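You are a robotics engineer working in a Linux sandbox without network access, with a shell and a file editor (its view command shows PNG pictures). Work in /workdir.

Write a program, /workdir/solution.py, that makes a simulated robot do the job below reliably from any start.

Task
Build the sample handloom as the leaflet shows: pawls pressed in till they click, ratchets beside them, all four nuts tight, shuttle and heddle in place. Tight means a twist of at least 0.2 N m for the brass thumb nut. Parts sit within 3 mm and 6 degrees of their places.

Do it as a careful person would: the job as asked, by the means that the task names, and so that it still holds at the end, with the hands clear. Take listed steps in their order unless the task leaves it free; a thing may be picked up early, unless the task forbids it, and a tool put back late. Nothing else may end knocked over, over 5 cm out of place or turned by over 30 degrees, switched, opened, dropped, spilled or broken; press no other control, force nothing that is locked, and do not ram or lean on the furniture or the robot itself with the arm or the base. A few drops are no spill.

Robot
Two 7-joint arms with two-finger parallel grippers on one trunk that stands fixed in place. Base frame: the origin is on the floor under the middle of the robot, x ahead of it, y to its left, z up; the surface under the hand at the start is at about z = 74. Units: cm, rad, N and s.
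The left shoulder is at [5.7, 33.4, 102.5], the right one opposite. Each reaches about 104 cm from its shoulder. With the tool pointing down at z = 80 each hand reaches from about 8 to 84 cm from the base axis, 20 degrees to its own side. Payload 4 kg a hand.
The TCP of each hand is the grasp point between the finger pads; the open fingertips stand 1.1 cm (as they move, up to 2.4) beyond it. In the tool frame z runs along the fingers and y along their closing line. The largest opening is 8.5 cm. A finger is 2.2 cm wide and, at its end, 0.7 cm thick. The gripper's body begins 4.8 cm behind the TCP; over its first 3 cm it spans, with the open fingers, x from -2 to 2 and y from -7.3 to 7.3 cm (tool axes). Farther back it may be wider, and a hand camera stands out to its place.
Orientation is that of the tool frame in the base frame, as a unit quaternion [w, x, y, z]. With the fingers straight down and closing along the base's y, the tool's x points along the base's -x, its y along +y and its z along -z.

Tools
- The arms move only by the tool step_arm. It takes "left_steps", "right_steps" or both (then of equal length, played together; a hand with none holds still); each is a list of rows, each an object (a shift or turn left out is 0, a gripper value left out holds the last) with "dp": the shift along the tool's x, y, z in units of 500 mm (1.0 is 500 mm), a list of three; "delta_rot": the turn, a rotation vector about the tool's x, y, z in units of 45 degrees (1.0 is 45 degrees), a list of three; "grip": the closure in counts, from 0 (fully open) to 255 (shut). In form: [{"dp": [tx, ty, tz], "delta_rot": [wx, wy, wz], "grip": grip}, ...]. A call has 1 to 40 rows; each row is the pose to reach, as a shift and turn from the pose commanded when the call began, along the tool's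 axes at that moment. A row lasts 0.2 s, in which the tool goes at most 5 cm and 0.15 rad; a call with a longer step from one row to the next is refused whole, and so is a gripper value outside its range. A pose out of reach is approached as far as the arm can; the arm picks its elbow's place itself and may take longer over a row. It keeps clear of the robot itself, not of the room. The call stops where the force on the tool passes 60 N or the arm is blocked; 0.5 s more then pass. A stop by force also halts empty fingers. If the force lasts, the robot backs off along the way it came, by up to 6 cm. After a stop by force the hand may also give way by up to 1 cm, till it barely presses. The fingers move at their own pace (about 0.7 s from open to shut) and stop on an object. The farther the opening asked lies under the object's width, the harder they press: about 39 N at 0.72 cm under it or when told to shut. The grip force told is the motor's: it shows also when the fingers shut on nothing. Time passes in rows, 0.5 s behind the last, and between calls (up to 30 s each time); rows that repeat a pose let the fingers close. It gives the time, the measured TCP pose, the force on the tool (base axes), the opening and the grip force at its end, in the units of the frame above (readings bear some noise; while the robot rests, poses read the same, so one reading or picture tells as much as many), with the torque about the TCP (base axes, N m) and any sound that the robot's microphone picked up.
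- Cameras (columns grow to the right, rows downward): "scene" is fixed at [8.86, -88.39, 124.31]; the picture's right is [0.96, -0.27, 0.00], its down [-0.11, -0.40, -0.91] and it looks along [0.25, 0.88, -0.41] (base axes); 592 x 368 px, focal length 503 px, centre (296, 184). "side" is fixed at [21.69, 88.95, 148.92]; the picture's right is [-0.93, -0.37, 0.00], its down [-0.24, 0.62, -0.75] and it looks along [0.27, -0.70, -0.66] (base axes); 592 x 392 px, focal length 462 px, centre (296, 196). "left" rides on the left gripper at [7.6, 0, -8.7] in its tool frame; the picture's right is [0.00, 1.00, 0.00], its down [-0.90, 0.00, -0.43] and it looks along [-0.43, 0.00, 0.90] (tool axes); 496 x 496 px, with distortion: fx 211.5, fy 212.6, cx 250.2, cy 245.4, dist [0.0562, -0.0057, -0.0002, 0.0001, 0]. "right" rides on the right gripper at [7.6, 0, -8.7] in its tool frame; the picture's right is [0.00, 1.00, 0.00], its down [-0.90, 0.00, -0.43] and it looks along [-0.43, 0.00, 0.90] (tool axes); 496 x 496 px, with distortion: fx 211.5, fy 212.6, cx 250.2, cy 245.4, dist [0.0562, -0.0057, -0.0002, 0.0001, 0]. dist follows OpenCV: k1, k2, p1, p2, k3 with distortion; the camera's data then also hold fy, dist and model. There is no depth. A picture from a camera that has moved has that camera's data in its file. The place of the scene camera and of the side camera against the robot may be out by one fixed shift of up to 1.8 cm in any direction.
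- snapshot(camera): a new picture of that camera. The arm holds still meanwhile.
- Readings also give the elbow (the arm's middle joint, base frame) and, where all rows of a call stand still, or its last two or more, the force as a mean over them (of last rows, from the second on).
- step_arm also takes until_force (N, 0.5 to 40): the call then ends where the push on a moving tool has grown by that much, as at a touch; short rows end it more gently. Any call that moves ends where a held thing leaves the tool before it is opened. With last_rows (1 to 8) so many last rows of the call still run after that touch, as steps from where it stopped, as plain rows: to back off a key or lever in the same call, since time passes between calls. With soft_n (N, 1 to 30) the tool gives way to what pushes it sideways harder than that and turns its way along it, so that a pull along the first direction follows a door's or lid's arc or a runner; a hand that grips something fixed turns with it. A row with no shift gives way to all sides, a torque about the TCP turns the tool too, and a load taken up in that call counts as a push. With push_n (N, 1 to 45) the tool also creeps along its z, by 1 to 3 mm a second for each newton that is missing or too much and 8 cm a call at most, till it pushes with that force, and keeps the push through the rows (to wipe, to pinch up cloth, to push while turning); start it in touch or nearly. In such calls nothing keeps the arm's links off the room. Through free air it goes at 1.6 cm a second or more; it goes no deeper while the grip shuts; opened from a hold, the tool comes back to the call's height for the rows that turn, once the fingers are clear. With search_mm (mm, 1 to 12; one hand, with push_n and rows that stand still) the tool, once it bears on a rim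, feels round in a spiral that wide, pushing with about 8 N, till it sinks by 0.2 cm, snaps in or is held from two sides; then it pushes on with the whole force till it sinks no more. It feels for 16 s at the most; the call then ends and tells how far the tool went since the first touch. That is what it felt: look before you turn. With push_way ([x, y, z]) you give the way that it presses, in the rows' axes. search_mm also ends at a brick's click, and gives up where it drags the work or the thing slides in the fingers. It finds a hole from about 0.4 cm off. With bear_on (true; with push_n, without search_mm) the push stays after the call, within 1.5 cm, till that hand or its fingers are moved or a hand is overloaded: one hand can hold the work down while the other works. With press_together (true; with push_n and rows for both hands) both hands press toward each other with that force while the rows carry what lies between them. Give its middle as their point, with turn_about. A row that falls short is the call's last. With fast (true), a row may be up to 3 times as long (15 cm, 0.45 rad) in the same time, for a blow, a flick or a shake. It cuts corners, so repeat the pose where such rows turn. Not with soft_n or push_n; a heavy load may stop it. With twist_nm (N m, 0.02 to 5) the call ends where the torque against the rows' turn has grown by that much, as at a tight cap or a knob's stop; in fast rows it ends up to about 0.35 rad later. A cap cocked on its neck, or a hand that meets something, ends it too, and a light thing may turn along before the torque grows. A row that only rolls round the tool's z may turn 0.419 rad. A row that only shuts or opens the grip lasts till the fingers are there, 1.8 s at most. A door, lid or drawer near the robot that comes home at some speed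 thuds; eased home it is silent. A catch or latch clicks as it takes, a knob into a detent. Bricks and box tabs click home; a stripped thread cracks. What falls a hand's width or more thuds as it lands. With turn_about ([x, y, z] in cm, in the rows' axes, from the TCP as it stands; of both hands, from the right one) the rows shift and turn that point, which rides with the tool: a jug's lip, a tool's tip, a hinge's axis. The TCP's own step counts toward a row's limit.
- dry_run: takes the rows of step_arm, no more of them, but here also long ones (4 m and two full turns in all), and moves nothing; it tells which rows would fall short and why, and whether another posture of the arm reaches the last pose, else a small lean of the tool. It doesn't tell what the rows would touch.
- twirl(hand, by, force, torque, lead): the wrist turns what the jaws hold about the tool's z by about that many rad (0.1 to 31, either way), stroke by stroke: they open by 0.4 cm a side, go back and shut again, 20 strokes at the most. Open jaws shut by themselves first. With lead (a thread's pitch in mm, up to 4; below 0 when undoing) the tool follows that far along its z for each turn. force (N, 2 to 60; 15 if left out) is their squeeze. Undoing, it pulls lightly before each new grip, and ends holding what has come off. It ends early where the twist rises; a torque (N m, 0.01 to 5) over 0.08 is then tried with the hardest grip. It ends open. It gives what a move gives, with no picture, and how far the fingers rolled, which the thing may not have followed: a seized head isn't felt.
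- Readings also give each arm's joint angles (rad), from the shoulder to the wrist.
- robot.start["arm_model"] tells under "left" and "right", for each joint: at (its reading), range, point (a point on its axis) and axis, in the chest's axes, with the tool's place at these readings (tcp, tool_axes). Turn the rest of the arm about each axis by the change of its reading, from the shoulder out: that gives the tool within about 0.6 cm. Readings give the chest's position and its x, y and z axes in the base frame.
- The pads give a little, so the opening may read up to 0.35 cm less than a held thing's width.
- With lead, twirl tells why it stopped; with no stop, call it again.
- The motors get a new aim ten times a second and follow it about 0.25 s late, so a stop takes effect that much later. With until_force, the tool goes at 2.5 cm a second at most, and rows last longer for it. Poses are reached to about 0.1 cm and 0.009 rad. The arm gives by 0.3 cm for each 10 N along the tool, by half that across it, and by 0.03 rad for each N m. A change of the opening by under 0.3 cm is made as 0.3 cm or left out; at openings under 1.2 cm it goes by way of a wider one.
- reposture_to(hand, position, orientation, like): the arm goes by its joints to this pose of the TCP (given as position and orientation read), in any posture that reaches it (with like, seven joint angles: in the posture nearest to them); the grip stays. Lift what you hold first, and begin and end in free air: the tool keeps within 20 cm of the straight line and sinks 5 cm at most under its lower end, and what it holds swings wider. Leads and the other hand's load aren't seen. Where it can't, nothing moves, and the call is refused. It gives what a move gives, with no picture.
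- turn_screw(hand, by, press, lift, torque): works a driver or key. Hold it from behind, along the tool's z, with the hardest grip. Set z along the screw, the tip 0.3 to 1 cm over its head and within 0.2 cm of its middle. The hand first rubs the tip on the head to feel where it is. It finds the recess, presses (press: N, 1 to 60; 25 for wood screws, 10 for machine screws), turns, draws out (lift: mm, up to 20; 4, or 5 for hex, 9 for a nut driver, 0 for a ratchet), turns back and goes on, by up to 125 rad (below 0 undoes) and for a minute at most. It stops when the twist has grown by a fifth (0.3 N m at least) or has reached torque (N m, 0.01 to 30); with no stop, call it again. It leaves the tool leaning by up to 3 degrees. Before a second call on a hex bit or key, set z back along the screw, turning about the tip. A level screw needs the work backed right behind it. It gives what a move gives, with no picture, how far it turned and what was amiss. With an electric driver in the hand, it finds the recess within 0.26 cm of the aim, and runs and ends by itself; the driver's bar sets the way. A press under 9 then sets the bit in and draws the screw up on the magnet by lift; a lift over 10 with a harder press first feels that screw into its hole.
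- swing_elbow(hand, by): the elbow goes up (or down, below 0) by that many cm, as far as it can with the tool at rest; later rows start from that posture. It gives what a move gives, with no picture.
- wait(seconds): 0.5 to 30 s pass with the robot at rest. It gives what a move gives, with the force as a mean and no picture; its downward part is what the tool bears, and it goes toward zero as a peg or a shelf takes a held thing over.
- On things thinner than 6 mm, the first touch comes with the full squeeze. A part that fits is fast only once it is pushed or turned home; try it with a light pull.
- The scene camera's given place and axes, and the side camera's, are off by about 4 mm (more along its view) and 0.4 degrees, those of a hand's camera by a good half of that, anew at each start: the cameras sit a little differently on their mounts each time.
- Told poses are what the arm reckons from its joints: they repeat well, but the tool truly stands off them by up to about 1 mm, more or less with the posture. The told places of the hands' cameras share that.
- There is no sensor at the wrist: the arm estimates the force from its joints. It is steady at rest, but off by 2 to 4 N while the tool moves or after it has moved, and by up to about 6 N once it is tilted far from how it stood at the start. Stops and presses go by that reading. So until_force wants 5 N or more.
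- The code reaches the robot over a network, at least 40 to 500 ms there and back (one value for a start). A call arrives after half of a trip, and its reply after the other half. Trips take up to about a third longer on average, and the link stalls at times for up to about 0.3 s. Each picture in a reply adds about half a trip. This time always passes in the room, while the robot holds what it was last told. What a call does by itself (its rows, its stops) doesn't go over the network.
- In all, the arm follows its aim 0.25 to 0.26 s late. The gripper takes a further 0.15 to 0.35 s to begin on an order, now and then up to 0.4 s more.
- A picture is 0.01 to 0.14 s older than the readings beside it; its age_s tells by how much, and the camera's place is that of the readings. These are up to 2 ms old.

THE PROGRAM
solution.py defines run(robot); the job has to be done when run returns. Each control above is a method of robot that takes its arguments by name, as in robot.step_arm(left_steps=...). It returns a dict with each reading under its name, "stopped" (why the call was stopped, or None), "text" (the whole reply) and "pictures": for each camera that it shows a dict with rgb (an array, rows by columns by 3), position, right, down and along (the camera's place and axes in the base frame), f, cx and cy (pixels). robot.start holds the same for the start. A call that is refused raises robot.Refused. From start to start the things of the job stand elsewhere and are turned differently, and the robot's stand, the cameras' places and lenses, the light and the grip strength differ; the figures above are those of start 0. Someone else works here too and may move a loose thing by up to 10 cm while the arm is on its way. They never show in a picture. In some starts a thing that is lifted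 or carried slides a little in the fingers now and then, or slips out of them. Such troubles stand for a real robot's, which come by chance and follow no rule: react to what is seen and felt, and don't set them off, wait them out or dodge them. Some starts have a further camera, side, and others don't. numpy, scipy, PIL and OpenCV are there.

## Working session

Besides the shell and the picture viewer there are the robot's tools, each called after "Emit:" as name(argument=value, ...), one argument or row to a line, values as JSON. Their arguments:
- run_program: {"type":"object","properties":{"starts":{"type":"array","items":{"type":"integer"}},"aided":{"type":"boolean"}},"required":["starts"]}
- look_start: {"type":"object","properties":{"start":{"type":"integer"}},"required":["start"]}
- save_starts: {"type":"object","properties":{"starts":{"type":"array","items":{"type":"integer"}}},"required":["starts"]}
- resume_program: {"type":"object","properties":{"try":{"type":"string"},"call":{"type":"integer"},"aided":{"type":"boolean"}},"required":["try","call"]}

Start 0 reads:
time_s: 0.0
left_position: [48.59, 31.48, 99.85]
left_orientation: [0.001, -0.001, 1.0, -0.001]
left_wrist_force: [0.0, 0.0, 0.0]
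left_moment: [0.0, 0.0, 0.0]
left_grip_width: 8.52
left_finger_force: 0.1
left_joint angles: [-0.681, 0.567, -1.143, 1.6, 0.529, 1.319, 2.602]
left_elbow: [22.61, 47.69, 138.28]
right_position: [50.76, -19.42, 102.59]
right_orientation: [0.0, 0.0, 1.0, 0.0]
right_wrist_force: [0.0, 0.0, 0.0]
right_moment: [0.0, 0.0, 0.0]
right_grip_width: 8.52
right_finger_force: 0.1
right_joint angles: [-0.248, 0.55, -0.911, 1.4, 0.433, 1.398, 2.477]
right_elbow: [26.7, -39.0, 138.61]
chest position: [0.0, -0.02, 102.47]
chest axes: [[1.0, 0.0, 0.0], [0.0, 1.0, 0.0], [0.0, 0.0, 1.0]]
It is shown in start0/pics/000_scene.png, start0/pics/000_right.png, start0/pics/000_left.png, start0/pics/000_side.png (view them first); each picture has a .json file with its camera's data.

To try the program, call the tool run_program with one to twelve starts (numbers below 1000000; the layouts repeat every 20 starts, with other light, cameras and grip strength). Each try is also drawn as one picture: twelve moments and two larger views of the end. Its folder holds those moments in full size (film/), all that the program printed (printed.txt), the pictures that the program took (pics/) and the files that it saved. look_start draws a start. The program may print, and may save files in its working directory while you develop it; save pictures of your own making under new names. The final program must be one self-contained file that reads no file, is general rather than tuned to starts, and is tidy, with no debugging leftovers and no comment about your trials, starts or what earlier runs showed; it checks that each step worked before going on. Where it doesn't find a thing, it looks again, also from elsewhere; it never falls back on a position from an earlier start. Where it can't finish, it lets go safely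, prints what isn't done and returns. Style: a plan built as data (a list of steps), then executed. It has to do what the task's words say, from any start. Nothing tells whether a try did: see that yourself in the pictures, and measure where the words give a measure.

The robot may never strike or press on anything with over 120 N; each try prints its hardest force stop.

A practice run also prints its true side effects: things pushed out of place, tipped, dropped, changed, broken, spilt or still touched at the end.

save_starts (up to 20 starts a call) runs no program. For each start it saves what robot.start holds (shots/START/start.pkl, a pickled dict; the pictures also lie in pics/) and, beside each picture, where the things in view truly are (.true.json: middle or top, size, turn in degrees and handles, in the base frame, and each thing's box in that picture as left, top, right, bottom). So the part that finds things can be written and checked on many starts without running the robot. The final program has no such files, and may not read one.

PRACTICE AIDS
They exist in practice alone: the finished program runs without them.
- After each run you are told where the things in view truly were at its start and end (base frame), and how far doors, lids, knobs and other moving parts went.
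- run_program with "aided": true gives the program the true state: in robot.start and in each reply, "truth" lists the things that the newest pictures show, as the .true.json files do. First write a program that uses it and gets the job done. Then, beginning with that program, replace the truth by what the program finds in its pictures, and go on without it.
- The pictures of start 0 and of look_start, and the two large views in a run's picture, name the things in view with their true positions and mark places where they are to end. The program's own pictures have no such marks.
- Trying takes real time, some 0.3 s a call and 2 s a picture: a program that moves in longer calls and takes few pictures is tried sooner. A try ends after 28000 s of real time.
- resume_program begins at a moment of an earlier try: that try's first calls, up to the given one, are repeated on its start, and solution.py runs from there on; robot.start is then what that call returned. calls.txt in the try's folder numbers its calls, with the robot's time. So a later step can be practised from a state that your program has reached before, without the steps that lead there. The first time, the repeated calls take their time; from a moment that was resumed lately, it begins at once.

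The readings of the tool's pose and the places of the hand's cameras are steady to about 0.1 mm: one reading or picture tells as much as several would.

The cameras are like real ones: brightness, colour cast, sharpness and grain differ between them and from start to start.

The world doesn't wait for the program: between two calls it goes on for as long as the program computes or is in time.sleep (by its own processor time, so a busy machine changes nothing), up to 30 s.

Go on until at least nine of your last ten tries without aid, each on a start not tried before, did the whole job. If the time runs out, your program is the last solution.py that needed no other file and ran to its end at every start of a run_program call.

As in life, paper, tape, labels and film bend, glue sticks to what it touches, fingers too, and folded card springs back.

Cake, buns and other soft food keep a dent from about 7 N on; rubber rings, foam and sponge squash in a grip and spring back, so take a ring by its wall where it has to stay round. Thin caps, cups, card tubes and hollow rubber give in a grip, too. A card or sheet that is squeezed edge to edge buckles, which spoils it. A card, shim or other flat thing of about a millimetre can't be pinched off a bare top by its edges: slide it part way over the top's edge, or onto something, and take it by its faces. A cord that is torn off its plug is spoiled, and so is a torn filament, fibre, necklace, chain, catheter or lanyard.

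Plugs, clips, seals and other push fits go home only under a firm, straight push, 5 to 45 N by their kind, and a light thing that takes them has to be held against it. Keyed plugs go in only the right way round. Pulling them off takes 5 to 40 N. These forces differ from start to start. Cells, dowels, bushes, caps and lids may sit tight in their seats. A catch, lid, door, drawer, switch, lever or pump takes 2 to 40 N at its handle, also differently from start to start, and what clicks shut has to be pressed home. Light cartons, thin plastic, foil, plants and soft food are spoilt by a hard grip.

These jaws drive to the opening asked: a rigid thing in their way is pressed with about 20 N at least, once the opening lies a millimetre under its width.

```bash
cd /workdir; ls -laR . | head -50; cat start0/pics/*.json; nproc; free -g; python3 -c "import numpy, scipy, cv2, PIL; print(numpy.__version__, scipy.__version__, cv2.__version__)"
```

```text
.:
total 16
drwxr-xr-x  4 agent agent 4096 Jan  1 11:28 .
drwxr-xr-x 22 root  root  4096 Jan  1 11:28 ..
drwxr-xr-x  2 agent agent 4096 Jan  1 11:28 pics
drwxr-xr-x  3 agent agent 4096 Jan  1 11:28 start0

./pics:
total 8
drwxr-xr-x 2 agent agent 4096 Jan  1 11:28 .
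drwxr-xr-x 4 agent agent 4096 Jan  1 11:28 ..

./start0:
total 12
drwxr-xr-x 3 agent agent 4096 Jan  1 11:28 .
drwxr-xr-x 4 agent agent 4096 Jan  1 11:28 ..
drwxr-xr-x 2 agent agent 4096 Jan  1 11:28 pics

./start0/pics:
total 1420
drwxr-xr-x 2 agent agent   4096 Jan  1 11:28 .
drwxr-xr-x 3 agent agent   4096 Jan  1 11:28 ..
-rw-r--r-- 1 agent agent    274 Jan  1  1970 000_left.json
-rw-r--r-- 1 agent agent 291375 Jan  1  1970 000_left.png
-rw-r--r-- 1 agent agent    275 Jan  1  1970 000_right.json
-rw-r--r-- 1 agent agent 394532 Jan  1  1970 000_right.png
-rw-r--r-- 1 agent agent    195 Jan  1  1970 000_scene.json
-rw-r--r-- 1 agent agent 361755 Jan  1  1970 000_scene.png
-rw-r--r-- 1 agent agent    197 Jan  1  1970 000_side.json
-rw-r--r-- 1 agent agent 369154 Jan  1  1970 000_side.png
{"position": [41.08, 31.55, 108.61], "right": [-0.0009, 1.0, -0.0024], "down": [0.9022, 0.0019, 0.4313], "along": [0.4313, -0.0019, -0.9022], "f": 211.5, "cx": 250.2, "cy": 245.4, "fy": 212.6, "dist": [0.0562, -0.0057, -0.0002, 0.0001, 0], "model": "radial", "age_s": 0.041}{"position": [43.14, -19.51, 111.29], "right": [0.0012, 1.0, -0.0006], "down": [0.9024, -0.0008, 0.4311], "along": [0.4311, -0.0011, -0.9024], "f": 211.5, "cx": 250.2, "cy": 245.4, "fy": 212.6, "dist": [0.0562, -0.0057, -0.0002, 0.0001, 0], "model": "radial", "age_s": 0.038}{"position": [8.86, -88.39, 124.31], "right": [0.9618, -0.2739, 0.0], "down": [-0.1126, -0.3953, -0.9116], "along": [0.2497, 0.8768, -0.411], "f": 503.2, "cx": 296.0, "cy": 184.0, "age_s": 0.061}{"position": [21.69, 88.95, 148.92], "right": [-0.9308, -0.3656, 0.0], "down": [-0.2427, 0.6178, -0.7479], "along": [0.2734, -0.6962, -0.6638], "f": 461.7, "cx": 296.0, "cy": 196.0, "age_s": 0.065}2
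               total        used        free      shared  buff/cache   available
Mem:               3           0           3           0           0           3
Swap:              0           0           0
2.3.5 1.16.1 4.12.0
```

View /workdir/start0/pics/000_scene.png

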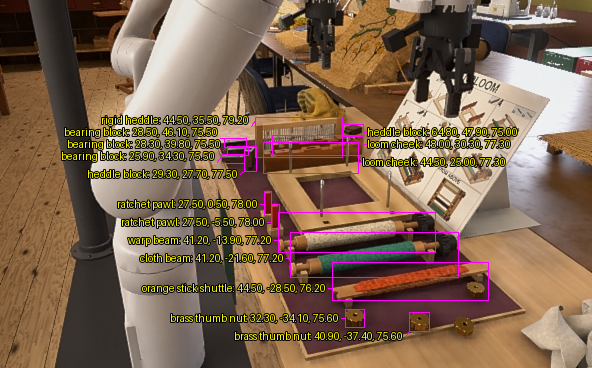

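View /workdir/start0/pics/000_right.png

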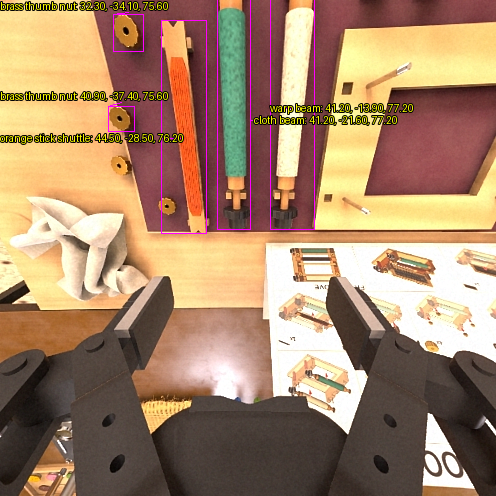

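View /workdir/start0/pics/000_left.png

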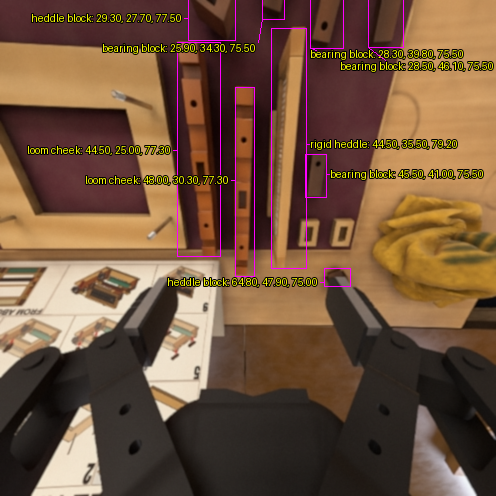

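View /workdir/start0/pics/000_side.png

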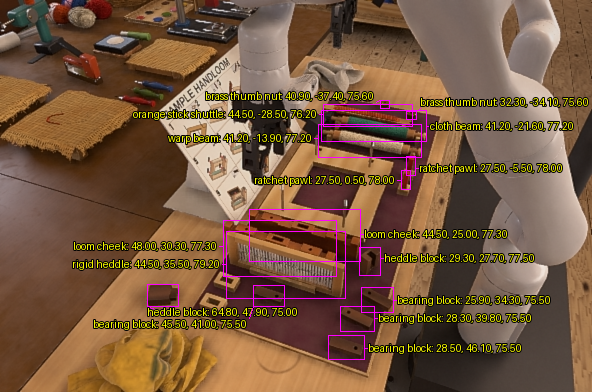

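Emit:
save_starts(
  starts=[0,1,2,3,4,5,6,7,8,9,10,11,12,13,14,15,16,17,18,19],
)

```text
shots/0: start.pkl, pics/000_scene.true.json, pics/000_right.true.json, pics/000_left.true.json, pics/000_side.true.json
shots/1: start.pkl, pics/000_scene.true.json, pics/000_right.true.json, pics/000_left.true.json, pics/000_side.true.json
shots/2: start.pkl, pics/000_scene.true.json, pics/000_right.true.json, pics/000_left.true.json, pics/000_side.true.json
shots/3: start.pkl, pics/000_scene.true.json, pics/000_right.true.json, pics/000_left.true.json, pics/000_side.true.json
shots/4: start.pkl, pics/000_scene.true.json, pics/000_right.true.json, pics/000_left.true.json, pics/000_side.true.json
shots/5: start.pkl, pics/000_scene.true.json, pics/000_right.true.json, pics/000_left.true.json, pics/000_side.true.json
shots/6: start.pkl, pics/000_scene.true.json, pics/000_right.true.json, pics/000_left.true.json, pics/000_side.true.json
shots/7: start.pkl, pics/000_scene.true.json, pics/000_right.true.json, pics/000_left.true.json, pics/000_side.true.json
shots/8: start.pkl, pics/000_scene.true.json, pics/000_right.true.json, pics/000_left.true.json, pics/000_side.true.json
shots/9: start.pkl, pics/000_scene.true.json, pics/000_right.true.json, pics/000_left.true.json, pics/000_side.true.json
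shots/10: start.pkl, pics/000_scene.true.json, pics/000_right.true.json, pics/000_left.true.json, pics/000_side.true.json
shots/11: start.pkl, pics/000_scene.true.json, pics/000_right.true.json, pics/000_left.true.json, pics/000_side.true.json
shots/12: start.pkl, pics/000_scene.true.json, pics/000_right.true.json, pics/000_left.true.json, pics/000_side.true.json
shots/13: start.pkl, pics/000_scene.true.json, pics/000_right.true.json, pics/000_left.true.json, pics/000_side.true.json
shots/14: start.pkl, pics/000_scene.true.json, pics/000_right.true.json, pics/000_left.true.json, pics/000_side.true.json
shots/15: start.pkl, pics/000_scene.true.json, pics/000_right.true.json, pics/000_left.true.json, pics/000_side.true.json
shots/16: start.pkl, pics/000_scene.true.json, pics/000_right.true.json, pics/000_left.true.json, pics/000_side.true.json
shots/17: start.pkl, pics/000_scene.true.json, pics/000_right.true.json, pics/000_left.true.json, pics/000_side.true.json
shots/18: start.pkl, pics/000_scene.true.json, pics/000_right.true.json, pics/000_left.true.json, pics/000_side.true.json
shots/19: start.pkl, pics/000_scene.true.json, pics/000_right.true.json, pics/000_left.true.json, pics/000_side.true.json
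```

Emit:
look_start(
  start=1,
)

```text
time_s: 0.0
left_position: [43.7, 14.23, 109.34]
left_orientation: [0.0, 0.0, 1.0, 0.0]
left_wrist_force: [0.0, 0.0, 0.0]
left_moment: [0.0, 0.0, 0.0]
left_grip_width: 8.5
left_finger_force: 0.1
left_joint angles: [0.155, 0.29, -0.424, 1.391, 0.119, 1.485, 2.569]
left_elbow: [17.69, 31.8, 142.91]
right_position: [47.74, -25.93, 102.23]
right_orientation: [0.0, 0.0, 1.0, 0.0]
right_wrist_force: [0.0, 0.0, 0.0]
right_moment: [0.0, 0.0, 0.0]
right_grip_width: 8.5
right_finger_force: 0.0
right_joint angles: [-0.585, 0.578, -1.234, 1.553, 0.55, 1.405, 2.45]
right_elbow: [24.21, -46.21, 138.1]
chest position: [-0.0, 0.0, 102.48]
chest axes: [[1.0, 0.0, 0.0], [0.0, 1.0, 0.0], [0.0, 0.0, 1.0]]
pictures: runs/002_start1/pics/000_scene.png, runs/002_start1/pics/000_right.png, runs/002_start1/pics/000_left.png, runs/002_start1/pics/000_side.png
```

```bash
cd /workdir; ls -R shots/0 runs; for c in scene right left side; do echo $c; cat shots/0/pics/000_$c.true.json; echo; done; python3 -c "
import pickle
d=pickle.load(open('shots/0/start.pkl','rb'))
for k,v in d.items():
    if k=='pictures':
        for c,p in v.items(): print(c,{a:(b if a!='rgb' else b.shape) for a,b in p.items()})
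    else: print(k,repr(v))
"
```

```text
runs:
002_start1

runs/002_start1:
pics

runs/002_start1/pics:
000_left.json
000_left.png
000_right.json
000_right.png
000_scene.json
000_scene.png
000_side.json
000_side.png

shots/0:
pics
start.pkl

shots/0/pics:
000_left.json
000_left.png
000_left.true.json
000_right.json
000_right.png
000_right.true.json
000_scene.json
000_scene.png
000_scene.true.json
000_side.json
000_side.png
000_side.true.json
scene
{"time_s": 0.0, "things": [{"name": "loom cheek", "centre": [44.5, 25.0, 77.3], "size": [2.0, 24.4, 5.0], "yaw": -90.0, "tilt": 0, "foot_top_z": [74.8, 79.8], "box": [263, 142, 358, 173]}, {"name": "heddle block", "centre": [29.3, 27.7, 77.5], "size": [2.0, 3.6, 5.4], "yaw": -28.0, "tilt": 0, "foot_top_z": [74.8, 80.2], "box": [244, 146, 256, 171]}, {"name": "loom cheek", "centre": [48.0, 30.3, 77.3], "size": [2.0, 24.4, 5.0], "yaw": 88.0, "tilt": 0, "foot_top_z": [74.8, 79.8], "box": [272, 135, 363, 155]}, {"name": "heddle block", "centre": [64.8, 47.9, 75.0], "size": [2.0, 3.6, 5.4], "yaw": 69.0, "tilt": 90, "foot_top_z": [74.0, 76.0], "box": [343, 124, 363, 136]}, {"name": "warp beam", "centre": [41.2, -13.9, 77.2], "size": [4.4, 4.4, 29.9], "yaw": -90.0, "tilt": 90, "foot_top_z": [74.6, 79.8], "box": [278, 212, 435, 252]}, {"name": "cloth beam", "centre": [41.2, -21.6, 77.2], "size": [4.4, 4.4, 29.9], "yaw": -90.0, "tilt": 90, "foot_top_z": [74.6, 79.8], "box": [290, 232, 458, 277]}, {"name": "bearing block", "centre": [28.3, 39.8, 75.5], "size": [2.0, 5.8, 1.4], "yaw": 81.0, "tilt": 0, "foot_top_z": [74.8, 76.2], "box": [227, 146, 248, 155]}, {"name": "bearing block", "centre": [28.5, 46.1, 75.5], "size": [2.0, 5.8, 1.4], "yaw": -89.0, "tilt": 0, "foot_top_z": [74.8, 76.2], "box": [224, 138, 246, 147]}, {"name": "bearing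 block", "centre": [45.5, 41.0, 75.5], "size": [2.0, 5.8, 1.4], "yaw": -90.0, "tilt": 0, "foot_top_z": [74.8, 76.2]}, {"name": "bearing block", "centre": [25.9, 34.3, 75.5], "size": [2.0, 5.8, 1.4], "yaw": 76.0, "tilt": 0, "foot_top_z": [74.8, 76.2], "box": [221, 154, 244, 163]}, {"name": "rigid heddle", "centre": [44.5, 35.5, 79.2], "size": [23.9, 1.2, 8.8], "yaw": 0.0, "tilt": 0, "foot_top_z": [74.8, 83.6], "box": [255, 117, 342, 157]}, {"name": "orange stick shuttle", "centre": [44.5, -28.5, 76.2], "size": [26.4, 2.6, 1.4], "yaw": 0.0, "tilt": 0, "foot_top_z": [75.5, 76.9], "box": [332, 262, 488, 300]}, {"name": "ratchet pawl", "centre": [27.5, 0.5, 78.0], "size": [1.2, 1.2, 6.0], "yaw": -90.0, "tilt": 0, "foot_top_z": [75.0, 81.0], "box": [264, 191, 271, 215]}, {"name": "ratchet pawl", "centre": [27.5, -5.5, 78.0], "size": [1.2, 1.2, 6.0], "yaw": -90.0, "tilt": 0, "foot_top_z": [75.0, 81.0], "box": [271, 204, 279, 229]}, {"name": "brass thumb nut", "centre": [32.3, -34.1, 75.6], "size": [2.7, 2.7, 1.6], "yaw": 168.0, "tilt": 0, "foot_top_z": [74.8, 76.4], "box": [345, 309, 364, 327]}, {"name": "brass thumb nut", "centre": [40.9, -37.4, 75.6], "size": [2.7, 2.7, 1.6], "yaw": -172.0, "tilt": 0, "foot_top_z": [74.8, 76.4], "box": [409, 312, 429, 331]}]}
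right
{"time_s": 0.0, "things": [{"name": "loom cheek", "centre": [44.5, 25.0, 77.3], "size": [2.0, 24.4, 5.0], "yaw": -90.0, "tilt": 0, "foot_top_z": [74.8, 79.8]}, {"name": "heddle block", "centre": [29.3, 27.7, 77.5], "size": [2.0, 3.6, 5.4], "yaw": -28.0, "tilt": 0, "foot_top_z": [74.8, 80.2]}, {"name": "loom cheek", "centre": [48.0, 30.3, 77.3], "size": [2.0, 24.4, 5.0], "yaw": 88.0, "tilt": 0, "foot_top_z": [74.8, 79.8]}, {"name": "heddle block", "centre": [64.8, 47.9, 75.0], "size": [2.0, 3.6, 5.4], "yaw": 69.0, "tilt": 90, "foot_top_z": [74.0, 76.0]}, {"name": "warp beam", "centre": [41.2, -13.9, 77.2], "size": [4.4, 4.4, 29.9], "yaw": -90.0, "tilt": 90, "foot_top_z": [74.6, 79.8], "box": [270, -8, 314, 229]}, {"name": "cloth beam", "centre": [41.2, -21.6, 77.2], "size": [4.4, 4.4, 29.9], "yaw": -90.0, "tilt": 90, "foot_top_z": [74.6, 79.8], "box": [217, -7, 250, 229]}, {"name": "bearing block", "centre": [28.3, 39.8, 75.5], "size": [2.0, 5.8, 1.4], "yaw": 81.0, "tilt": 0, "foot_top_z": [74.8, 76.2]}, {"name": "bearing block", "centre": [28.5, 46.1, 75.5], "size": [2.0, 5.8, 1.4], "yaw": -89.0, "tilt": 0, "foot_top_z": [74.8, 76.2]}, {"name": "bearing block", "centre": [45.5, 41.0, 75.5], "size": [2.0, 5.8, 1.4], "yaw": -90.0, "tilt": 0, "foot_top_z": [74.8, 76.2]}, {"name": "bearing block", "centre": [25.9, 34.3, 75.5], "size": [2.0, 5.8, 1.4], "yaw": 76.0, "tilt": 0, "foot_top_z": [74.8, 76.2]}, {"name": "rigid heddle", "centre": [44.5, 35.5, 79.2], "size": [23.9, 1.2, 8.8], "yaw": 0.0, "tilt": 0, "foot_top_z": [74.8, 83.6]}, {"name": "orange stick shuttle", "centre": [44.5, -28.5, 76.2], "size": [26.4, 2.6, 1.4], "yaw": 0.0, "tilt": 0, "foot_top_z": [75.5, 76.9], "box": [161, 20, 206, 233]}, {"name": "ratchet pawl", "centre": [27.5, 0.5, 78.0], "size": [1.2, 1.2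, 6.0], "yaw": -90.0, "tilt": 0, "foot_top_z": [75.0, 81.0]}, {"name": "ratchet pawl", "centre": [27.5, -5.5, 78.0], "size": [1.2, 1.2, 6.0], "yaw": -90.0, "tilt": 0, "foot_top_z": [75.0, 81.0]}, {"name": "brass thumb nut", "centre": [32.3, -34.1, 75.6], "size": [2.7, 2.7, 1.6], "yaw": 168.0, "tilt": 0, "foot_top_z": [74.8, 76.4], "box": [113, 14, 143, 51]}, {"name": "brass thumb nut", "centre": [40.9, -37.4, 75.6], "size": [2.7, 2.7, 1.6], "yaw": -172.0, "tilt": 0, "foot_top_z": [74.8, 76.4], "box": [108, 106, 134, 131]}]}
left
{"time_s": 0.0, "things": [{"name": "loom cheek", "centre": [44.5, 25.0, 77.3], "size": [2.0, 24.4, 5.0], "yaw": -90.0, "tilt": 0, "foot_top_z": [74.8, 79.8], "box": [177, 42, 220, 256]}, {"name": "heddle block", "centre": [29.3, 27.7, 77.5], "size": [2.0, 3.6, 5.4], "yaw": -28.0, "tilt": 0, "foot_top_z": [74.8, 80.2], "box": [188, -8, 235, 40]}, {"name": "loom cheek", "centre": [48.0, 30.3, 77.3], "size": [2.0, 24.4, 5.0], "yaw": 88.0, "tilt": 0, "foot_top_z": [74.8, 79.8], "box": [235, 87, 254, 276]}, {"name": "heddle block", "centre": [64.8, 47.9, 75.0], "size": [2.0, 3.6, 5.4], "yaw": 69.0, "tilt": 90, "foot_top_z": [74.0, 76.0], "box": [324, 268, 350, 286]}, {"name": "warp beam", "centre": [41.2, -13.9, 77.2], "size": [4.4, 4.4, 29.9], "yaw": -90.0, "tilt": 90, "foot_top_z": [74.6, 79.8]}, {"name": "cloth beam", "centre": [41.2, -21.6, 77.2], "size": [4.4, 4.4, 29.9], "yaw": -90.0, "tilt": 90, "foot_top_z": [74.6, 79.8]}, {"name": "bearing block", "centre": [28.3, 39.8, 75.5], "size": [2.0, 5.8, 1.4], "yaw": 81.0, "tilt": 0, "foot_top_z": [74.8, 76.2], "box": [310, -9, 343, 48]}, {"name": "bearing block", "centre": [28.5, 46.1, 75.5], "size": [2.0, 5.8, 1.4], "yaw": -89.0, "tilt": 0, "foot_top_z": [74.8, 76.2], "box": [368, -11, 403, 47]}, {"name":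 "bearing block", "centre": [45.5, 41.0, 75.5], "size": [2.0, 5.8, 1.4], "yaw": -90.0, "tilt": 0, "foot_top_z": [74.8, 76.2], "box": [305, 154, 326, 197]}, {"name": "bearing block", "centre": [25.9, 34.3, 75.5], "size": [2.0, 5.8, 1.4], "yaw": 76.0, "tilt": 0, "foot_top_z": [74.8, 76.2], "box": [262, -7, 284, 19]}, {"name": "rigid heddle", "centre": [44.5, 35.5, 79.2], "size": [23.9, 1.2, 8.8], "yaw": 0.0, "tilt": 0, "foot_top_z": [74.8, 83.6], "box": [271, 28, 306, 268]}, {"name": "orange stick shuttle", "centre": [44.5, -28.5, 76.2], "size": [26.4, 2.6, 1.4], "yaw": 0.0, "tilt": 0, "foot_top_z": [75.5, 76.9]}, {"name": "ratchet pawl", "centre": [27.5, 0.5, 78.0], "size": [1.2, 1.2, 6.0], "yaw": -90.0, "tilt": 0, "foot_top_z": [75.0, 81.0]}, {"name": "ratchet pawl", "centre": [27.5, -5.5, 78.0], "size": [1.2, 1.2, 6.0], "yaw": -90.0, "tilt": 0, "foot_top_z": [75.0, 81.0]}, {"name": "brass thumb nut", "centre": [32.3, -34.1, 75.6], "size": [2.7, 2.7, 1.6], "yaw": 168.0, "tilt": 0, "foot_top_z": [74.8, 76.4]}, {"name": "brass thumb nut", "centre": [40.9, -37.4, 75.6], "size": [2.7, 2.7, 1.6], "yaw": -172.0, "tilt": 0, "foot_top_z": [74.8, 76.4]}]}
side
{"time_s": 0.0, "things": [{"name": "loom cheek", "centre": [44.5, 25.0, 77.3], "size": [2.0, 24.4, 5.0], "yaw": -90.0, "tilt": 0, "foot_top_z": [74.8, 79.8], "box": [249, 209, 360, 261]}, {"name": "heddle block", "centre": [29.3, 27.7, 77.5], "size": [2.0, 3.6, 5.4], "yaw": -28.0, "tilt": 0, "foot_top_z": [74.8, 80.2], "box": [359, 247, 380, 275]}, {"name": "loom cheek", "centre": [48.0, 30.3, 77.3], "size": [2.0, 24.4, 5.0], "yaw": 88.0, "tilt": 0, "foot_top_z": [74.8, 79.8], "box": [223, 220, 336, 276]}, {"name": "heddle block", "centre": [64.8, 47.9, 75.0], "size": [2.0, 3.6, 5.4], "yaw": 69.0, "tilt": 90, "foot_top_z":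 [74.0, 76.0], "box": [147, 284, 178, 306]}, {"name": "warp beam", "centre": [41.2, -13.9, 77.2], "size": [4.4, 4.4, 29.9], "yaw": -90.0, "tilt": 90, "foot_top_z": [74.6, 79.8], "box": [318, 124, 421, 157]}, {"name": "cloth beam", "centre": [41.2, -21.6, 77.2], "size": [4.4, 4.4, 29.9], "yaw": -90.0, "tilt": 90, "foot_top_z": [74.6, 79.8], "box": [321, 110, 426, 141]}, {"name": "bearing block", "centre": [28.3, 39.8, 75.5], "size": [2.0, 5.8, 1.4], "yaw": 81.0, "tilt": 0, "foot_top_z": [74.8, 76.2], "box": [340, 306, 374, 331]}, {"name": "bearing block", "centre": [28.5, 46.1, 75.5], "size": [2.0, 5.8, 1.4], "yaw": -89.0, "tilt": 0, "foot_top_z": [74.8, 76.2], "box": [328, 335, 364, 359]}, {"name": "bearing block", "centre": [45.5, 41.0, 75.5], "size": [2.0, 5.8, 1.4], "yaw": -90.0, "tilt": 0, "foot_top_z": [74.8, 76.2], "box": [253, 285, 284, 306]}, {"name": "bearing block", "centre": [25.9, 34.3, 75.5], "size": [2.0, 5.8, 1.4], "yaw": 76.0, "tilt": 0, "foot_top_z": [74.8, 76.2], "box": [361, 287, 393, 312]}, {"name": "rigid heddle", "centre": [44.5, 35.5, 79.2], "size": [23.9, 1.2, 8.8], "yaw": 0.0, "tilt": 0, "foot_top_z": [74.8, 83.6], "box": [226, 231, 345, 298]}, {"name": "orange stick shuttle", "centre": [44.5, -28.5, 76.2], "size": [26.4, 2.6, 1.4], "yaw": 0.0, "tilt": 0, "foot_top_z": [75.5, 76.9], "box": [323, 104, 412, 126]}, {"name": "ratchet pawl", "centre": [27.5, 0.5, 78.0], "size": [1.2, 1.2, 6.0], "yaw": -90.0, "tilt": 0, "foot_top_z": [75.0, 81.0], "box": [401, 170, 410, 189]}, {"name": "ratchet pawl", "centre": [27.5, -5.5, 78.0], "size": [1.2, 1.2, 6.0], "yaw": -90.0, "tilt": 0, "foot_top_z": [75.0, 81.0], "box": [406, 156, 415, 175]}, {"name": "brass thumb nut", "centre": [32.3, -34.1, 75.6], "size": [2.7, 2.7, 1.6], "yaw": 168.0, "tilt": 0, "foot_top_z":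 [74.8, 76.4], "box": [406, 111, 416, 119]}, {"name": "brass thumb nut", "centre": [40.9, -37.4, 75.6], "size": [2.7, 2.7, 1.6], "yaw": -172.0, "tilt": 0, "foot_top_z": [74.8, 76.4], "box": [380, 100, 389, 108]}]}
stopped None
text 'time_s: 0.0\nleft_position: [48.59, 31.48, 99.85]\nleft_orientation: [0.001, -0.001, 1.0, -0.001]\nleft_wrist_force: [0.0, 0.0, 0.0]\nleft_moment: [0.0, 0.0, 0.0]\nleft_grip_width: 8.52\nleft_finger_force: 0.1\nleft_joint angles: [-0.681, 0.567, -1.143, 1.6, 0.529, 1.319, 2.602]\nleft_elbow: [22.61, 47.69, 138.28]\nright_position: [50.76, -19.42, 102.59]\nright_orientation: [0.0, 0.0, 1.0, 0.0]\nright_wrist_force: [0.0, 0.0, 0.0]\nright_moment: [0.0, 0.0, 0.0]\nright_grip_width: 8.52\nright_finger_force: 0.1\nright_joint angles: [-0.248, 0.55, -0.911, 1.4, 0.433, 1.398, 2.477]\nright_elbow: [26.7, -39.0, 138.61]\nchest position: [0.0, -0.02, 102.47]\nchest axes: [[1.0, 0.0, 0.0], [0.0, 1.0, 0.0], [0.0, 0.0, 1.0]]'
time_s 0.0
left_position [48.59, 31.48, 99.85]
left_orientation [0.001, -0.001, 1.0, -0.001]
left_wrist_force [0.0, 0.0, 0.0]
left_moment [0.0, 0.0, 0.0]
left_grip_width 8.52
left_finger_force 0.1
left_joint angles [-0.681, 0.567, -1.143, 1.6, 0.529, 1.319, 2.602]
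left_elbow [22.61, 47.69, 138.28]
right_position [50.76, -19.42, 102.59]
right_orientation [0.0, 0.0, 1.0, 0.0]
right_wrist_force [0.0, 0.0, 0.0]
right_moment [0.0, 0.0, 0.0]
right_grip_width 8.52
right_finger_force 0.1
right_joint angles [-0.248, 0.55, -0.911, 1.4, 0.433, 1.398, 2.477]
right_elbow [26.7, -39.0, 138.61]
chest position [0.0, -0.02, 102.47]
chest axes [[1.0, 0.0, 0.0], [0.0, 1.0, 0.0], [0.0, 0.0, 1.0]]
scene {'position': array([  8.86, -88.39, 124.31]), 'right': array([ 0.9618, -0.2739,  0.    ]), 'down': array([-0.1126, -0.3953, -0.9116]), 'along': array([ 0.2497,  0.8768, -0.411 ]), 'f': 503.2, 'cx': 296.0, 'cy': 184.0, 'age_s': 0.061, 'rgb': (368, 592, 3)}
right {'position': array([ 43.14, -19.51, 111.29]), 'right': array([ 1.2e-03,  1.0e+00, -6.0e-04]), 'down': array([ 9.024e-01, -8.000e-04,  4.311e-01]), 'along': array([ 0.4311, -0.0011, -0.9024]), 'f': 211.5, 'cx': 250.2, 'cy': 245.4, 'fy': 212.6, 'dist': array([ 0.0562, -0.0057, -0.0002,  0.0001,  0.    ]), 'model': 'radial', 'age_s': 0.038, 'rgb': (496, 496, 3)}
left {'position': array([ 41.08,  31.55, 108.61]), 'right': array([-9.0e-04,  1.0e+00, -2.4e-03]), 'down': array([0.9022, 0.0019, 0.4313]), 'along': array([ 0.4313, -0.0019, -0.9022]), 'f': 211.5, 'cx': 250.2, 'cy': 245.4, 'fy': 212.6, 'dist': array([ 0.0562, -0.0057, -0.0002,  0.0001,  0.    ]), 'model': 'radial', 'age_s': 0.041, 'rgb': (496, 496, 3)}
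side {'position': array([ 21.69,  88.95, 148.92]), 'right': array([-0.9308, -0.3656,  0.    ]), 'down': array([-0.2427,  0.6178, -0.7479]), 'along': array([ 0.2734, -0.6962, -0.6638]), 'f': 461.7, 'cx': 296.0, 'cy': 196.0, 'age_s': 0.065, 'rgb': (392, 592, 3)}
arm_model {'left': {'at': [-0.68138, 0.56793, -1.14284, 1.59994, 0.52936, 1.3186, 2.60263], 'range': [[-3.05433, 3.05433], [-2.19911, 2.19911], [-3.05433, 3.05433], [0.03491, 2.53073], [-3.05433, 3.05433], [-2.04204, 2.04204], [-3.05433, 3.05433]], 'point': [[6.0, 33.0, -12.84], [5.66, 33.42, 0.0], [14.05, 41.04, 17.74], [22.63, 47.66, 35.78], [39.76, 36.81, 30.93], [48.57, 31.54, 28.3], [48.58, 31.5, 11.56]], 'axis': [[0.0, 0.0, -1.0], [-0.6299, 0.7767, 0.0], [0.4178, 0.3388, 0.843], [0.3342, 0.8055, -0.4894], [0.8323, -0.4959, -0.2478], [0.5118, 0.8591, -0.0003], [0.0014, -0.0011, -1.0]], 'slides': [False, False, False, False, False, False, False], 'tcp': [48.6, 31.49, -2.65], 'tool_axes': [[-1.0, -0.0018, -0.0014], [-0.0018, 1.0, -0.0011], [0.0014, -0.0011, -1.0]]}, 'right': {'at': [-0.24766, 0.54926, -0.91193, 1.40028, 0.43232, 1.39888, 2.47732], 'range': [[-3.05433, 3.05433], [-2.19911, 2.19911], [-3.05433, 3.05433], [0.03491, 2.53073], [-3.05433, 3.05433], [-2.04204, 2.04204], [-3.05433, 3.05433]], 'point': [[6.0, -33.0, -12.84], [5.87, -33.52, 0.0], [16.36, -36.83, 17.94], [26.69, -39.04, 36.15], [42.54, -25.9, 32.86], [50.75, -19.45, 31.06], [50.75, -19.43, 14.31]], 'axis': [[0.0, 0.0, 1.0], [0.2452, 0.9695, 0.0], [-0.5062, 0.128, -0.8529], [-0.5036, 0.7589, 0.4128], [-0.7759, -0.6075, 0.1703], [-0.6165, 0.7873, -0.0001], [-0.0008, -0.0004, 1.0]], 'slides': [False, False, False, False, False, False, False], 'tcp': [50.76, -19.42, 0.11], 'tool_axes': [[-1.0, 0.0, -0.0008], [0.0, 1.0, 0.0004], [0.0008, 0.0004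, -1.0]]}}
```

View /workdir/runs/002_start1/pics/000_scene.png

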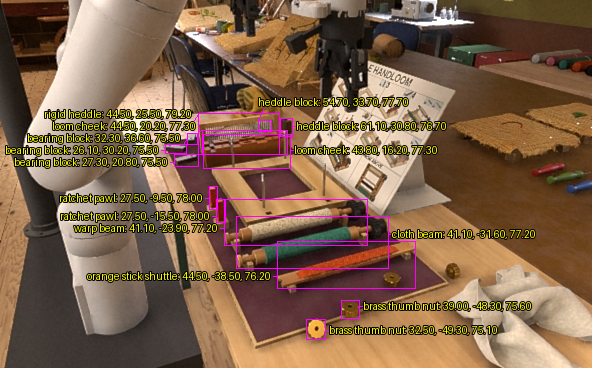

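View /workdir/runs/002_start1/pics/000_side.png

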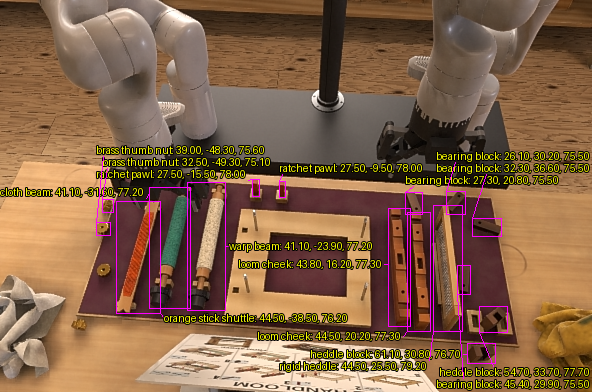

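```bash
cd /workdir; cat > tab.py <<'E'
import json,glob,pickle
for s in range(20):
    d=pickle.load(open(f'shots/{s}/start.pkl','rb'))
    allt={}
    for f in sorted(glob.glob(f'shots/{s}/pics/*.true.json')):
        for t in json.load(open(f))['things']:
            allt[(t['name'],tuple(t['centre']))]=t
    print('== start',s,list(d['pictures']),d['left_position'],d['right_position'],d['chest position'])
    for k in sorted(allt):
        t=allt[k]; print('   ',t['name'],t['centre'],t['yaw'],t['tilt'],t['foot_top_z'],{a:b for a,b in t.items() if a not in('name','centre','yaw','tilt','foot_top_z','box','size')} or '')
E
python3 tab.py | head -190
```

```text
== start 0 ['scene', 'right', 'left', 'side'] [48.59, 31.48, 99.85] [50.76, -19.42, 102.59] [0.0, -0.02, 102.47]
    bearing block [25.9, 34.3, 75.5] 76.0 0 [74.8, 76.2] 
    bearing block [28.3, 39.8, 75.5] 81.0 0 [74.8, 76.2] 
    bearing block [28.5, 46.1, 75.5] -89.0 0 [74.8, 76.2] 
    bearing block [45.5, 41.0, 75.5] -90.0 0 [74.8, 76.2] 
    brass thumb nut [32.3, -34.1, 75.6] 168.0 0 [74.8, 76.4] 
    brass thumb nut [40.9, -37.4, 75.6] -172.0 0 [74.8, 76.4] 
    cloth beam [41.2, -21.6, 77.2] -90.0 90 [74.6, 79.8] 
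    heddle block [29.3, 27.7, 77.5] -28.0 0 [74.8, 80.2] 
    heddle block [64.8, 47.9, 75.0] 69.0 90 [74.0, 76.0] 
    loom cheek [44.5, 25.0, 77.3] -90.0 0 [74.8, 79.8] 
    loom cheek [48.0, 30.3, 77.3] 88.0 0 [74.8, 79.8] 
    orange stick shuttle [44.5, -28.5, 76.2] 0.0 0 [75.5, 76.9] 
    ratchet pawl [27.5, -5.5, 78.0] -90.0 0 [75.0, 81.0] 
    ratchet pawl [27.5, 0.5, 78.0] -90.0 0 [75.0, 81.0] 
    rigid heddle [44.5, 35.5, 79.2] 0.0 0 [74.8, 83.6] 
    warp beam [41.2, -13.9, 77.2] -90.0 90 [74.6, 79.8] 
== start 1 ['scene', 'right', 'left', 'side'] [43.7, 14.23, 109.34] [47.74, -25.93, 102.23] [-0.0, 0.0, 102.48]
    bearing block [26.1, 30.2, 75.5] -128.0 0 [74.8, 76.2] 
    bearing block [27.3, 20.8, 75.5] 104.0 0 [74.8, 76.2] 
    bearing block [32.3, 36.6, 75.5] -19.0 0 [74.8, 76.2] 
    bearing block [45.4, 29.9, 75.5] 80.0 0 [74.8, 76.2] 
    brass thumb nut [32.5, -49.3, 75.1] -15.0 46 [73.3, 77.0] 
    brass thumb nut [39.0, -48.3, 75.6] -118.0 0 [74.8, 76.4] 
    cloth beam [41.1, -31.6, 77.2] -90.0 90 [74.6, 79.8] 
    heddle block [54.7, 33.7, 77.7] -143.0 0 [75.0, 80.4] 
    heddle block [61.1, 30.8, 76.7] -169.0 0 [74.0, 79.4] 
    loom cheek [43.8, 16.2, 77.3] -88.0 0 [74.8, 79.8] 
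    loom cheek [44.5, 20.2, 77.3] -90.0 0 [74.8, 79.8] 
    orange stick shuttle [44.5, -38.5, 76.2] 0.0 0 [75.5, 76.9] 
    ratchet pawl [27.5, -15.5, 78.0] -90.0 0 [75.0, 81.0] 
    ratchet pawl [27.5, -9.5, 78.0] -90.0 0 [75.0, 81.0] 
    rigid heddle [44.5, 25.5, 79.2] 0.0 0 [74.8, 83.6] 
    warp beam [41.1, -23.9, 77.2] -90.0 90 [74.6, 79.8] 
== start 2 ['scene', 'right', 'left', 'side'] [46.9, 27.44, 109.67] [50.09, -21.08, 105.23] [-0.0, 0.0, 102.48]
    bearing block [47.6, 44.2, 75.5] 118.0 0 [74.8, 76.2] 
    bearing block [50.1, 50.4, 75.3] 63.0 17 [74.0, 76.5] 
    bearing block [54.7, 41.1, 75.5] -148.0 0 [74.8, 76.2] 
    bearing block [65.5, 46.5, 75.5] -90.0 0 [74.8, 76.2] 
    brass thumb nut [50.5, -36.1, 75.6] 164.0 0 [74.8, 76.4] 
    brass thumb nut [55.0, -40.2, 74.8] 169.0 0 [74.0, 75.6] 
    cloth beam [61.2, -21.6, 77.2] -90.0 90 [74.6, 79.8] 
    heddle block [74.2, 43.5, 77.7] -122.0 1 [74.9, 80.4] 
    heddle block [84.0, 40.3, 76.7] 43.0 0 [74.0, 79.4] 
    loom cheek [64.5, 25.0, 77.3] -90.0 0 [74.8, 79.8] 
    loom cheek [64.5, 30.2, 77.3] -90.0 0 [74.8, 79.8] 
    orange stick shuttle [64.5, -28.5, 76.2] 0.0 0 [75.5, 76.9] 
    ratchet pawl [47.5, -5.5, 78.0] -90.0 0 [75.0, 81.0] 
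    ratchet pawl [47.5, 0.5, 78.0] -90.0 0 [75.0, 81.0] 
    rigid heddle [64.5, 35.5, 79.2] 0.0 0 [74.8, 83.6] 
    warp beam [61.2, -13.9, 77.2] -90.0 90 [74.6, 79.8] 
== start 3 ['scene', 'right', 'left', 'side'] [44.11, 13.19, 106.07] [48.38, -24.9, 104.43] [0.01, -0.0, 102.49]
    bearing block [32.5, 40.9, 75.5] -83.0 0 [74.8, 76.2] 
    bearing block [36.1, 34.5, 75.5] -114.0 0 [74.8, 76.2] 
    bearing block [40.7, 41.8, 75.5] 123.0 0 [74.8, 76.2] 
    bearing block [49.2, 41.1, 75.5] 9.0 0 [74.8, 76.2] 
    brass thumb nut [37.0, -44.6, 74.9] -71.0 10 [73.8, 76.0] 
    brass thumb nut [49.2, -44.9, 75.3] 4.0 90 [73.5, 77.1] 
    cloth beam [46.1, -26.6, 77.2] -90.0 90 [74.6, 79.8] 
    heddle block [57.7, 38.8, 77.6] -126.0 7 [74.7, 80.4] 
    heddle block [65.6, 43.4, 76.7] -19.0 0 [74.0, 79.4] 
    loom cheek [49.5, 20.0, 77.3] -90.0 0 [74.8, 79.8] 
    loom cheek [49.5, 25.2, 77.3] -90.0 0 [74.8, 79.8] 
    orange stick shuttle [49.5, -33.5, 76.2] 0.0 0 [75.5, 76.9] 
    ratchet pawl [32.5, -10.5, 78.0] -90.0 0 [75.0, 81.0] 
    ratchet pawl [32.5, -4.5, 78.0] -90.0 0 [75.0, 81.0] 
    rigid heddle [49.5, 30.5, 79.2] 0.0 0 [74.8, 83.6] 
    warp beam [46.1, -18.9, 77.2] -90.0 90 [74.6, 79.8] 
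== start 4 ['scene', 'right', 'left', 'side'] [44.13, 12.97, 106.55] [47.64, -26.2, 106.97] [-0.01, -0.01, 102.49]
    bearing block [25.3, 30.7, 75.5] 177.0 0 [74.8, 76.2] 
    bearing block [28.2, 40.4, 75.3] -144.0 13 [74.0, 76.6] 
    bearing block [36.3, 28.5, 75.5] -92.0 0 [74.8, 76.2] 
    bearing block [45.5, 31.0, 75.5] -90.0 0 [74.8, 76.2] 
    brass thumb nut [30.3, -46.0, 75.6] 26.0 0 [74.8, 76.4] 
    brass thumb nut [36.0, -50.0, 75.3] -171.0 90 [73.5, 77.1] 
    cloth beam [41.2, -31.6, 77.2] -90.0 90 [74.6, 79.8] 
    heddle block [34.7, 32.6, 77.5] -75.0 0 [74.8, 80.2] 
    heddle block [61.8, 26.6, 76.7] 36.0 0 [74.0, 79.4] 
    loom cheek [44.5, 15.0, 77.3] -90.0 0 [74.8, 79.8] 
    loom cheek [44.5, 20.2, 77.3] -90.0 0 [74.8, 79.8] 
    orange stick shuttle [44.5, -38.5, 76.2] 0.0 0 [75.5, 76.9] 
    ratchet pawl [27.5, -15.5, 78.0] -90.0 0 [75.0, 81.0] 
    ratchet pawl [27.5, -9.5, 78.0] -90.0 0 [75.0, 81.0] 
    rigid heddle [44.5, 25.5, 79.2] 0.0 0 [74.8, 83.6] 
    warp beam [41.2, -23.9, 77.2] -90.0 90 [74.6, 79.8] 
== start 5 ['scene', 'right', 'left', 'side'] [51.98, 15.84, 102.51] [51.63, -16.98, 103.78] [-0.0, 0.01, 102.48]
    bearing block [48.4, 37.1, 75.5] -99.0 0 [74.8, 76.2] 
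    bearing block [56.0, 36.0, 75.5] 90.0 0 [74.8, 76.2] 
    bearing block [57.7, 43.2, 75.5] 132.0 0 [74.8, 76.2] 
    bearing block [65.5, 41.5, 75.5] -90.0 0 [74.8, 76.2] 
    brass thumb nut [51.4, -44.4, 75.1] -161.0 44 [73.3, 76.9] 
    brass thumb nut [57.0, -38.2, 75.6] 58.0 0 [74.8, 76.4] 
    cloth beam [61.2, -26.6, 77.2] -90.0 90 [74.6, 79.8] 
    heddle block [81.6, 32.3, 76.7] 26.0 0 [74.0, 79.4] 
    heddle block [84.4, 40.5, 75.0] 63.0 90 [74.0, 76.0] 
    loom cheek [64.5, 20.0, 77.3] -90.0 0 [74.8, 79.8] 
    loom cheek [64.5, 25.2, 77.3] -90.0 0 [74.8, 79.8] 
    orange stick shuttle [64.5, -33.5, 76.2] 0.0 0 [75.5, 76.9] 
    ratchet pawl [47.5, -10.5, 78.0] -90.0 0 [75.0, 81.0] 
    ratchet pawl [47.5, -4.5, 78.0] -90.0 0 [75.0, 81.0] 
    rigid heddle [64.5, 30.5, 79.2] 0.0 0 [74.8, 83.6] 
    warp beam [61.2, -18.9, 77.2] -90.0 90 [74.6, 79.8] 
== start 6 ['scene', 'right', 'left', 'side'] [48.74, 24.01, 102.94] [49.03, -23.52, 103.54] [-0.02, -0.01, 102.48]
    bearing block [30.9, 30.5, 75.5] 33.0 0 [74.8, 76.2] 
    bearing block [33.6, 45.0, 75.3] -73.0 25 [73.9, 76.7] 
    bearing block [41.3, 35.5, 75.5] -153.0 0 [74.8, 76.2] 
    bearing block [52.7, 37.2, 75.5] -60.0 0 [74.8, 76.2] 
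    brass thumb nut [41.8, -45.2, 74.8] -5.0 0 [74.0, 75.6] 
    brass thumb nut [48.3, -38.0, 75.6] 118.0 0 [74.8, 76.4] 
    cloth beam [46.2, -26.6, 77.2] -90.0 90 [74.6, 79.8] 
    heddle block [32.2, 23.7, 77.5] 15.0 0 [74.8, 80.2] 
    heddle block [67.8, 25.7, 76.7] 136.0 0 [74.0, 79.4] 
    loom cheek [49.5, 20.0, 77.3] -90.0 0 [74.8, 79.8] 
    loom cheek [49.5, 25.2, 77.3] -90.0 0 [74.8, 79.8] 
    orange stick shuttle [49.5, -33.5, 76.2] 0.0 0 [75.5, 76.9] 
    ratchet pawl [32.5, -10.5, 78.0] -90.0 0 [75.0, 81.0] 
    ratchet pawl [32.5, -4.5, 78.0] -90.0 0 [75.0, 81.0] 
    rigid heddle [49.5, 30.5, 79.2] 0.0 0 [74.8, 83.6] 
    warp beam [46.2, -18.9, 77.2] -90.0 90 [74.6, 79.8] 
== start 7 ['scene', 'right', 'left', 'side'] [42.69, 17.04, 108.75] [48.04, -25.52, 104.64] [0.02, -0.01, 102.48]
    bearing block [25.9, 41.7, 75.5] -28.0 0 [74.8, 76.2] 
    bearing block [32.3, 44.0, 75.5] 38.0 0 [74.8, 76.2] 
    bearing block [39.2, 36.2, 75.5] 1.0 0 [74.8, 76.2] 
    bearing block [45.5, 36.0, 75.5] -90.0 0 [74.8, 76.2] 
    brass thumb nut [33.4, -38.5, 75.6] -180.0 0 [74.8, 76.4] 
    brass thumb nut [34.5, -44.5, 74.9] 76.0 10 [73.8, 76.0] 
    cloth beam [41.2, -26.6, 77.2] -90.0 90 [74.6, 79.8] 
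    heddle block [54.5, 36.0, 77.7] 90.0 0 [75.0, 80.4] 
    heddle block [63.1, 33.9, 76.7] 128.0 0 [74.0, 79.4] 
    loom cheek [44.5, 20.0, 77.3] -90.0 0 [74.8, 79.8] 
    loom cheek [44.5, 25.2, 77.3] -90.0 0 [74.8, 79.8] 
    orange stick shuttle [44.5, -33.5, 76.2] 0.0 0 [75.5, 76.9] 
    ratchet pawl [27.5, -10.5, 78.0] -90.0 0 [75.0, 81.0] 
    ratchet pawl [27.5, -4.5, 78.0] -90.0 0 [75.0, 81.0] 
    rigid heddle [44.5, 30.5, 79.2] 0.0 0 [74.8, 83.6] 
    warp beam [41.2, -18.9, 77.2] -90.0 90 [74.6, 79.8] 
== start 8 ['scene', 'right', 'left', 'side'] [52.02, 15.63, 99.46] [47.74, -25.95, 106.13] [0.01, -0.01, 102.48]
    bearing block [52.9, 30.5, 75.5] -76.0 0 [74.8, 76.2] 
    bearing block [53.5, 37.7, 75.5] -95.0 0 [74.8, 76.2] 
    bearing block [63.4, 32.2, 75.5] 104.0 0 [74.8, 76.2] 
    bearing block [65.5, 36.5, 75.5] -90.0 0 [74.8, 76.2] 
    brass thumb nut [54.5, -43.5, 75.6] 163.0 0 [74.8, 76.4] 
    brass thumb nut [59.8, -47.7, 75.6] 165.0 0 [74.8, 76.4] 
    cloth beam [61.2, -31.6, 77.2] -90.0 90 [74.6, 79.8] 
    heddle block [74.5, 31.0, 77.7] 90.0 0 [75.0, 80.4] 
    heddle block [83.2, 27.9, 76.7] 37.0 0 [74.0, 79.4] 
    loom cheek [64.5, 15.0, 77.3] -90.0 0 [74.8, 79.8] 
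    loom cheek [69.8, 20.5, 77.3] 92.0 0 [74.8, 79.8] 
    orange stick shuttle [64.5, -38.5, 76.2] 0.0 0 [75.5, 76.9] 
    ratchet pawl [47.5, -15.5, 78.0] -90.0 0 [75.0, 81.0] 
    ratchet pawl [47.5, -9.5, 78.0] -90.0 0 [75.0, 81.0] 
    rigid heddle [64.5, 25.5, 79.2] 0.0 0 [74.8, 83.6] 
    warp beam [61.2, -23.9, 77.2] -90.0 90 [74.6, 79.8] 
== start 9 ['scene', 'right', 'left', 'side'] [51.13, 18.29, 102.56] [48.98, -23.5, 103.27] [-0.01, 0.01, 102.47]
    bearing block [31.0, 36.2, 75.5] 19.0 0 [74.8, 76.2] 
    bearing block [33.1, 28.2, 75.5] 82.0 0 [74.8, 76.2] 
    bearing block [50.2, 40.3, 75.5] 69.0 0 [74.8, 76.2] 
    bearing block [50.5, 46.5, 75.5] -90.0 0 [74.8, 76.2] 
    brass thumb nut [34.5, -33.2, 75.6] 14.0 0 [74.8, 76.4] 
    brass thumb nut [40.5, -36.5, 75.6] -45.0 0 [74.8, 76.4] 
    cloth beam [46.2, -21.6, 77.2] -90.0 90 [74.6, 79.8] 
    heddle block [59.5, 41.0, 77.7] 90.0 0 [75.0, 80.4] 
    heddle block [65.5, 40.1, 76.7] -165.0 0 [74.0, 79.4] 
    loom cheek [49.5, 25.0, 77.3] -90.0 0 [74.8, 79.8] 
    loom cheek [49.5, 30.2, 77.3] -90.0 0 [74.8, 79.8] 
    orange stick shuttle [49.5, -28.5, 76.2] 0.0 0 [75.5, 76.9] 
    ratchet pawl [32.5, -5.5, 78.0] -90.0 0 [75.0, 81.0] 
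    ratchet pawl [32.5, 0.5, 78.0] -90.0 0 [75.0, 81.0] 
    rigid heddle [49.5, 35.5, 79.2] 0.0 0 [74.8, 83.6] 
    warp beam [46.2, -13.9, 77.2] -90.0 90 [74.6, 79.8] 
== start 10 ['scene', 'right', 'left', 'side'] [51.63, 16.98, 101.46] [43.61, -14.88, 109.45] [0.01, 0.0, 102.46]
    bearing block [45.8, 34.1, 75.5] -69.0 0 [74.8, 76.2] 
    bearing block [55.7, 39.0, 75.5] -171.0 0 [74.8, 76.2] 
    bearing block [65.5, 41.5, 75.5] -90.0 0 [74.8, 76.2] 
    bearing block [66.2, 38.0, 75.5] 92.0 0 [74.8, 76.2] 
    brass thumb nut [53.7, -45.4, 74.8] 59.0 0 [74.0, 75.6] 
    brass thumb nut [64.0, -44.2, 75.2] 17.0 53 [73.3, 77.1] 
    cloth beam [61.2, -26.6, 77.2] -90.0 90 [74.6, 79.8] 
    heddle block [70.0, 33.6, 77.5] -91.0 0 [74.8, 80.2] 
    heddle block [80.9, 41.0, 76.7] -75.0 0 [74.0, 79.4] 
    loom cheek [60.6, 20.5, 77.3] -94.0 0 [74.8, 79.8] 
    loom cheek [64.5, 25.2, 77.3] -90.0 0 [74.8, 79.8] 
    orange stick shuttle [64.5, -33.5, 76.2] 0.0 0 [75.5, 76.9] 
    ratchet pawl [47.5, -10.5, 78.0] -90.0 0 [75.0, 81.0] 
    ratchet pawl [47.5, -4.5, 78.0] -90.0 0 [75.0, 81.0] 
    rigid heddle [64.5, 30.5, 79.2] 0.0 0 [74.8, 83.6] 
    warp beam [61.2, -18.9, 77.2] -90.0 90 [74.6, 79.8] 
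== start 11 ['scene', 'right', 'left', 'side'] [52.99, 11.98, 100.33] [48.01, -25.4, 104.06] [-0.01, 0.0, 102.48]
    bearing block [23.8, 18.2, 75.5] 55.0 0 [74.8, 76.2] 
    bearing block [34.4, 34.2, 75.5] 140.0 0 [74.8, 76.2] 
```

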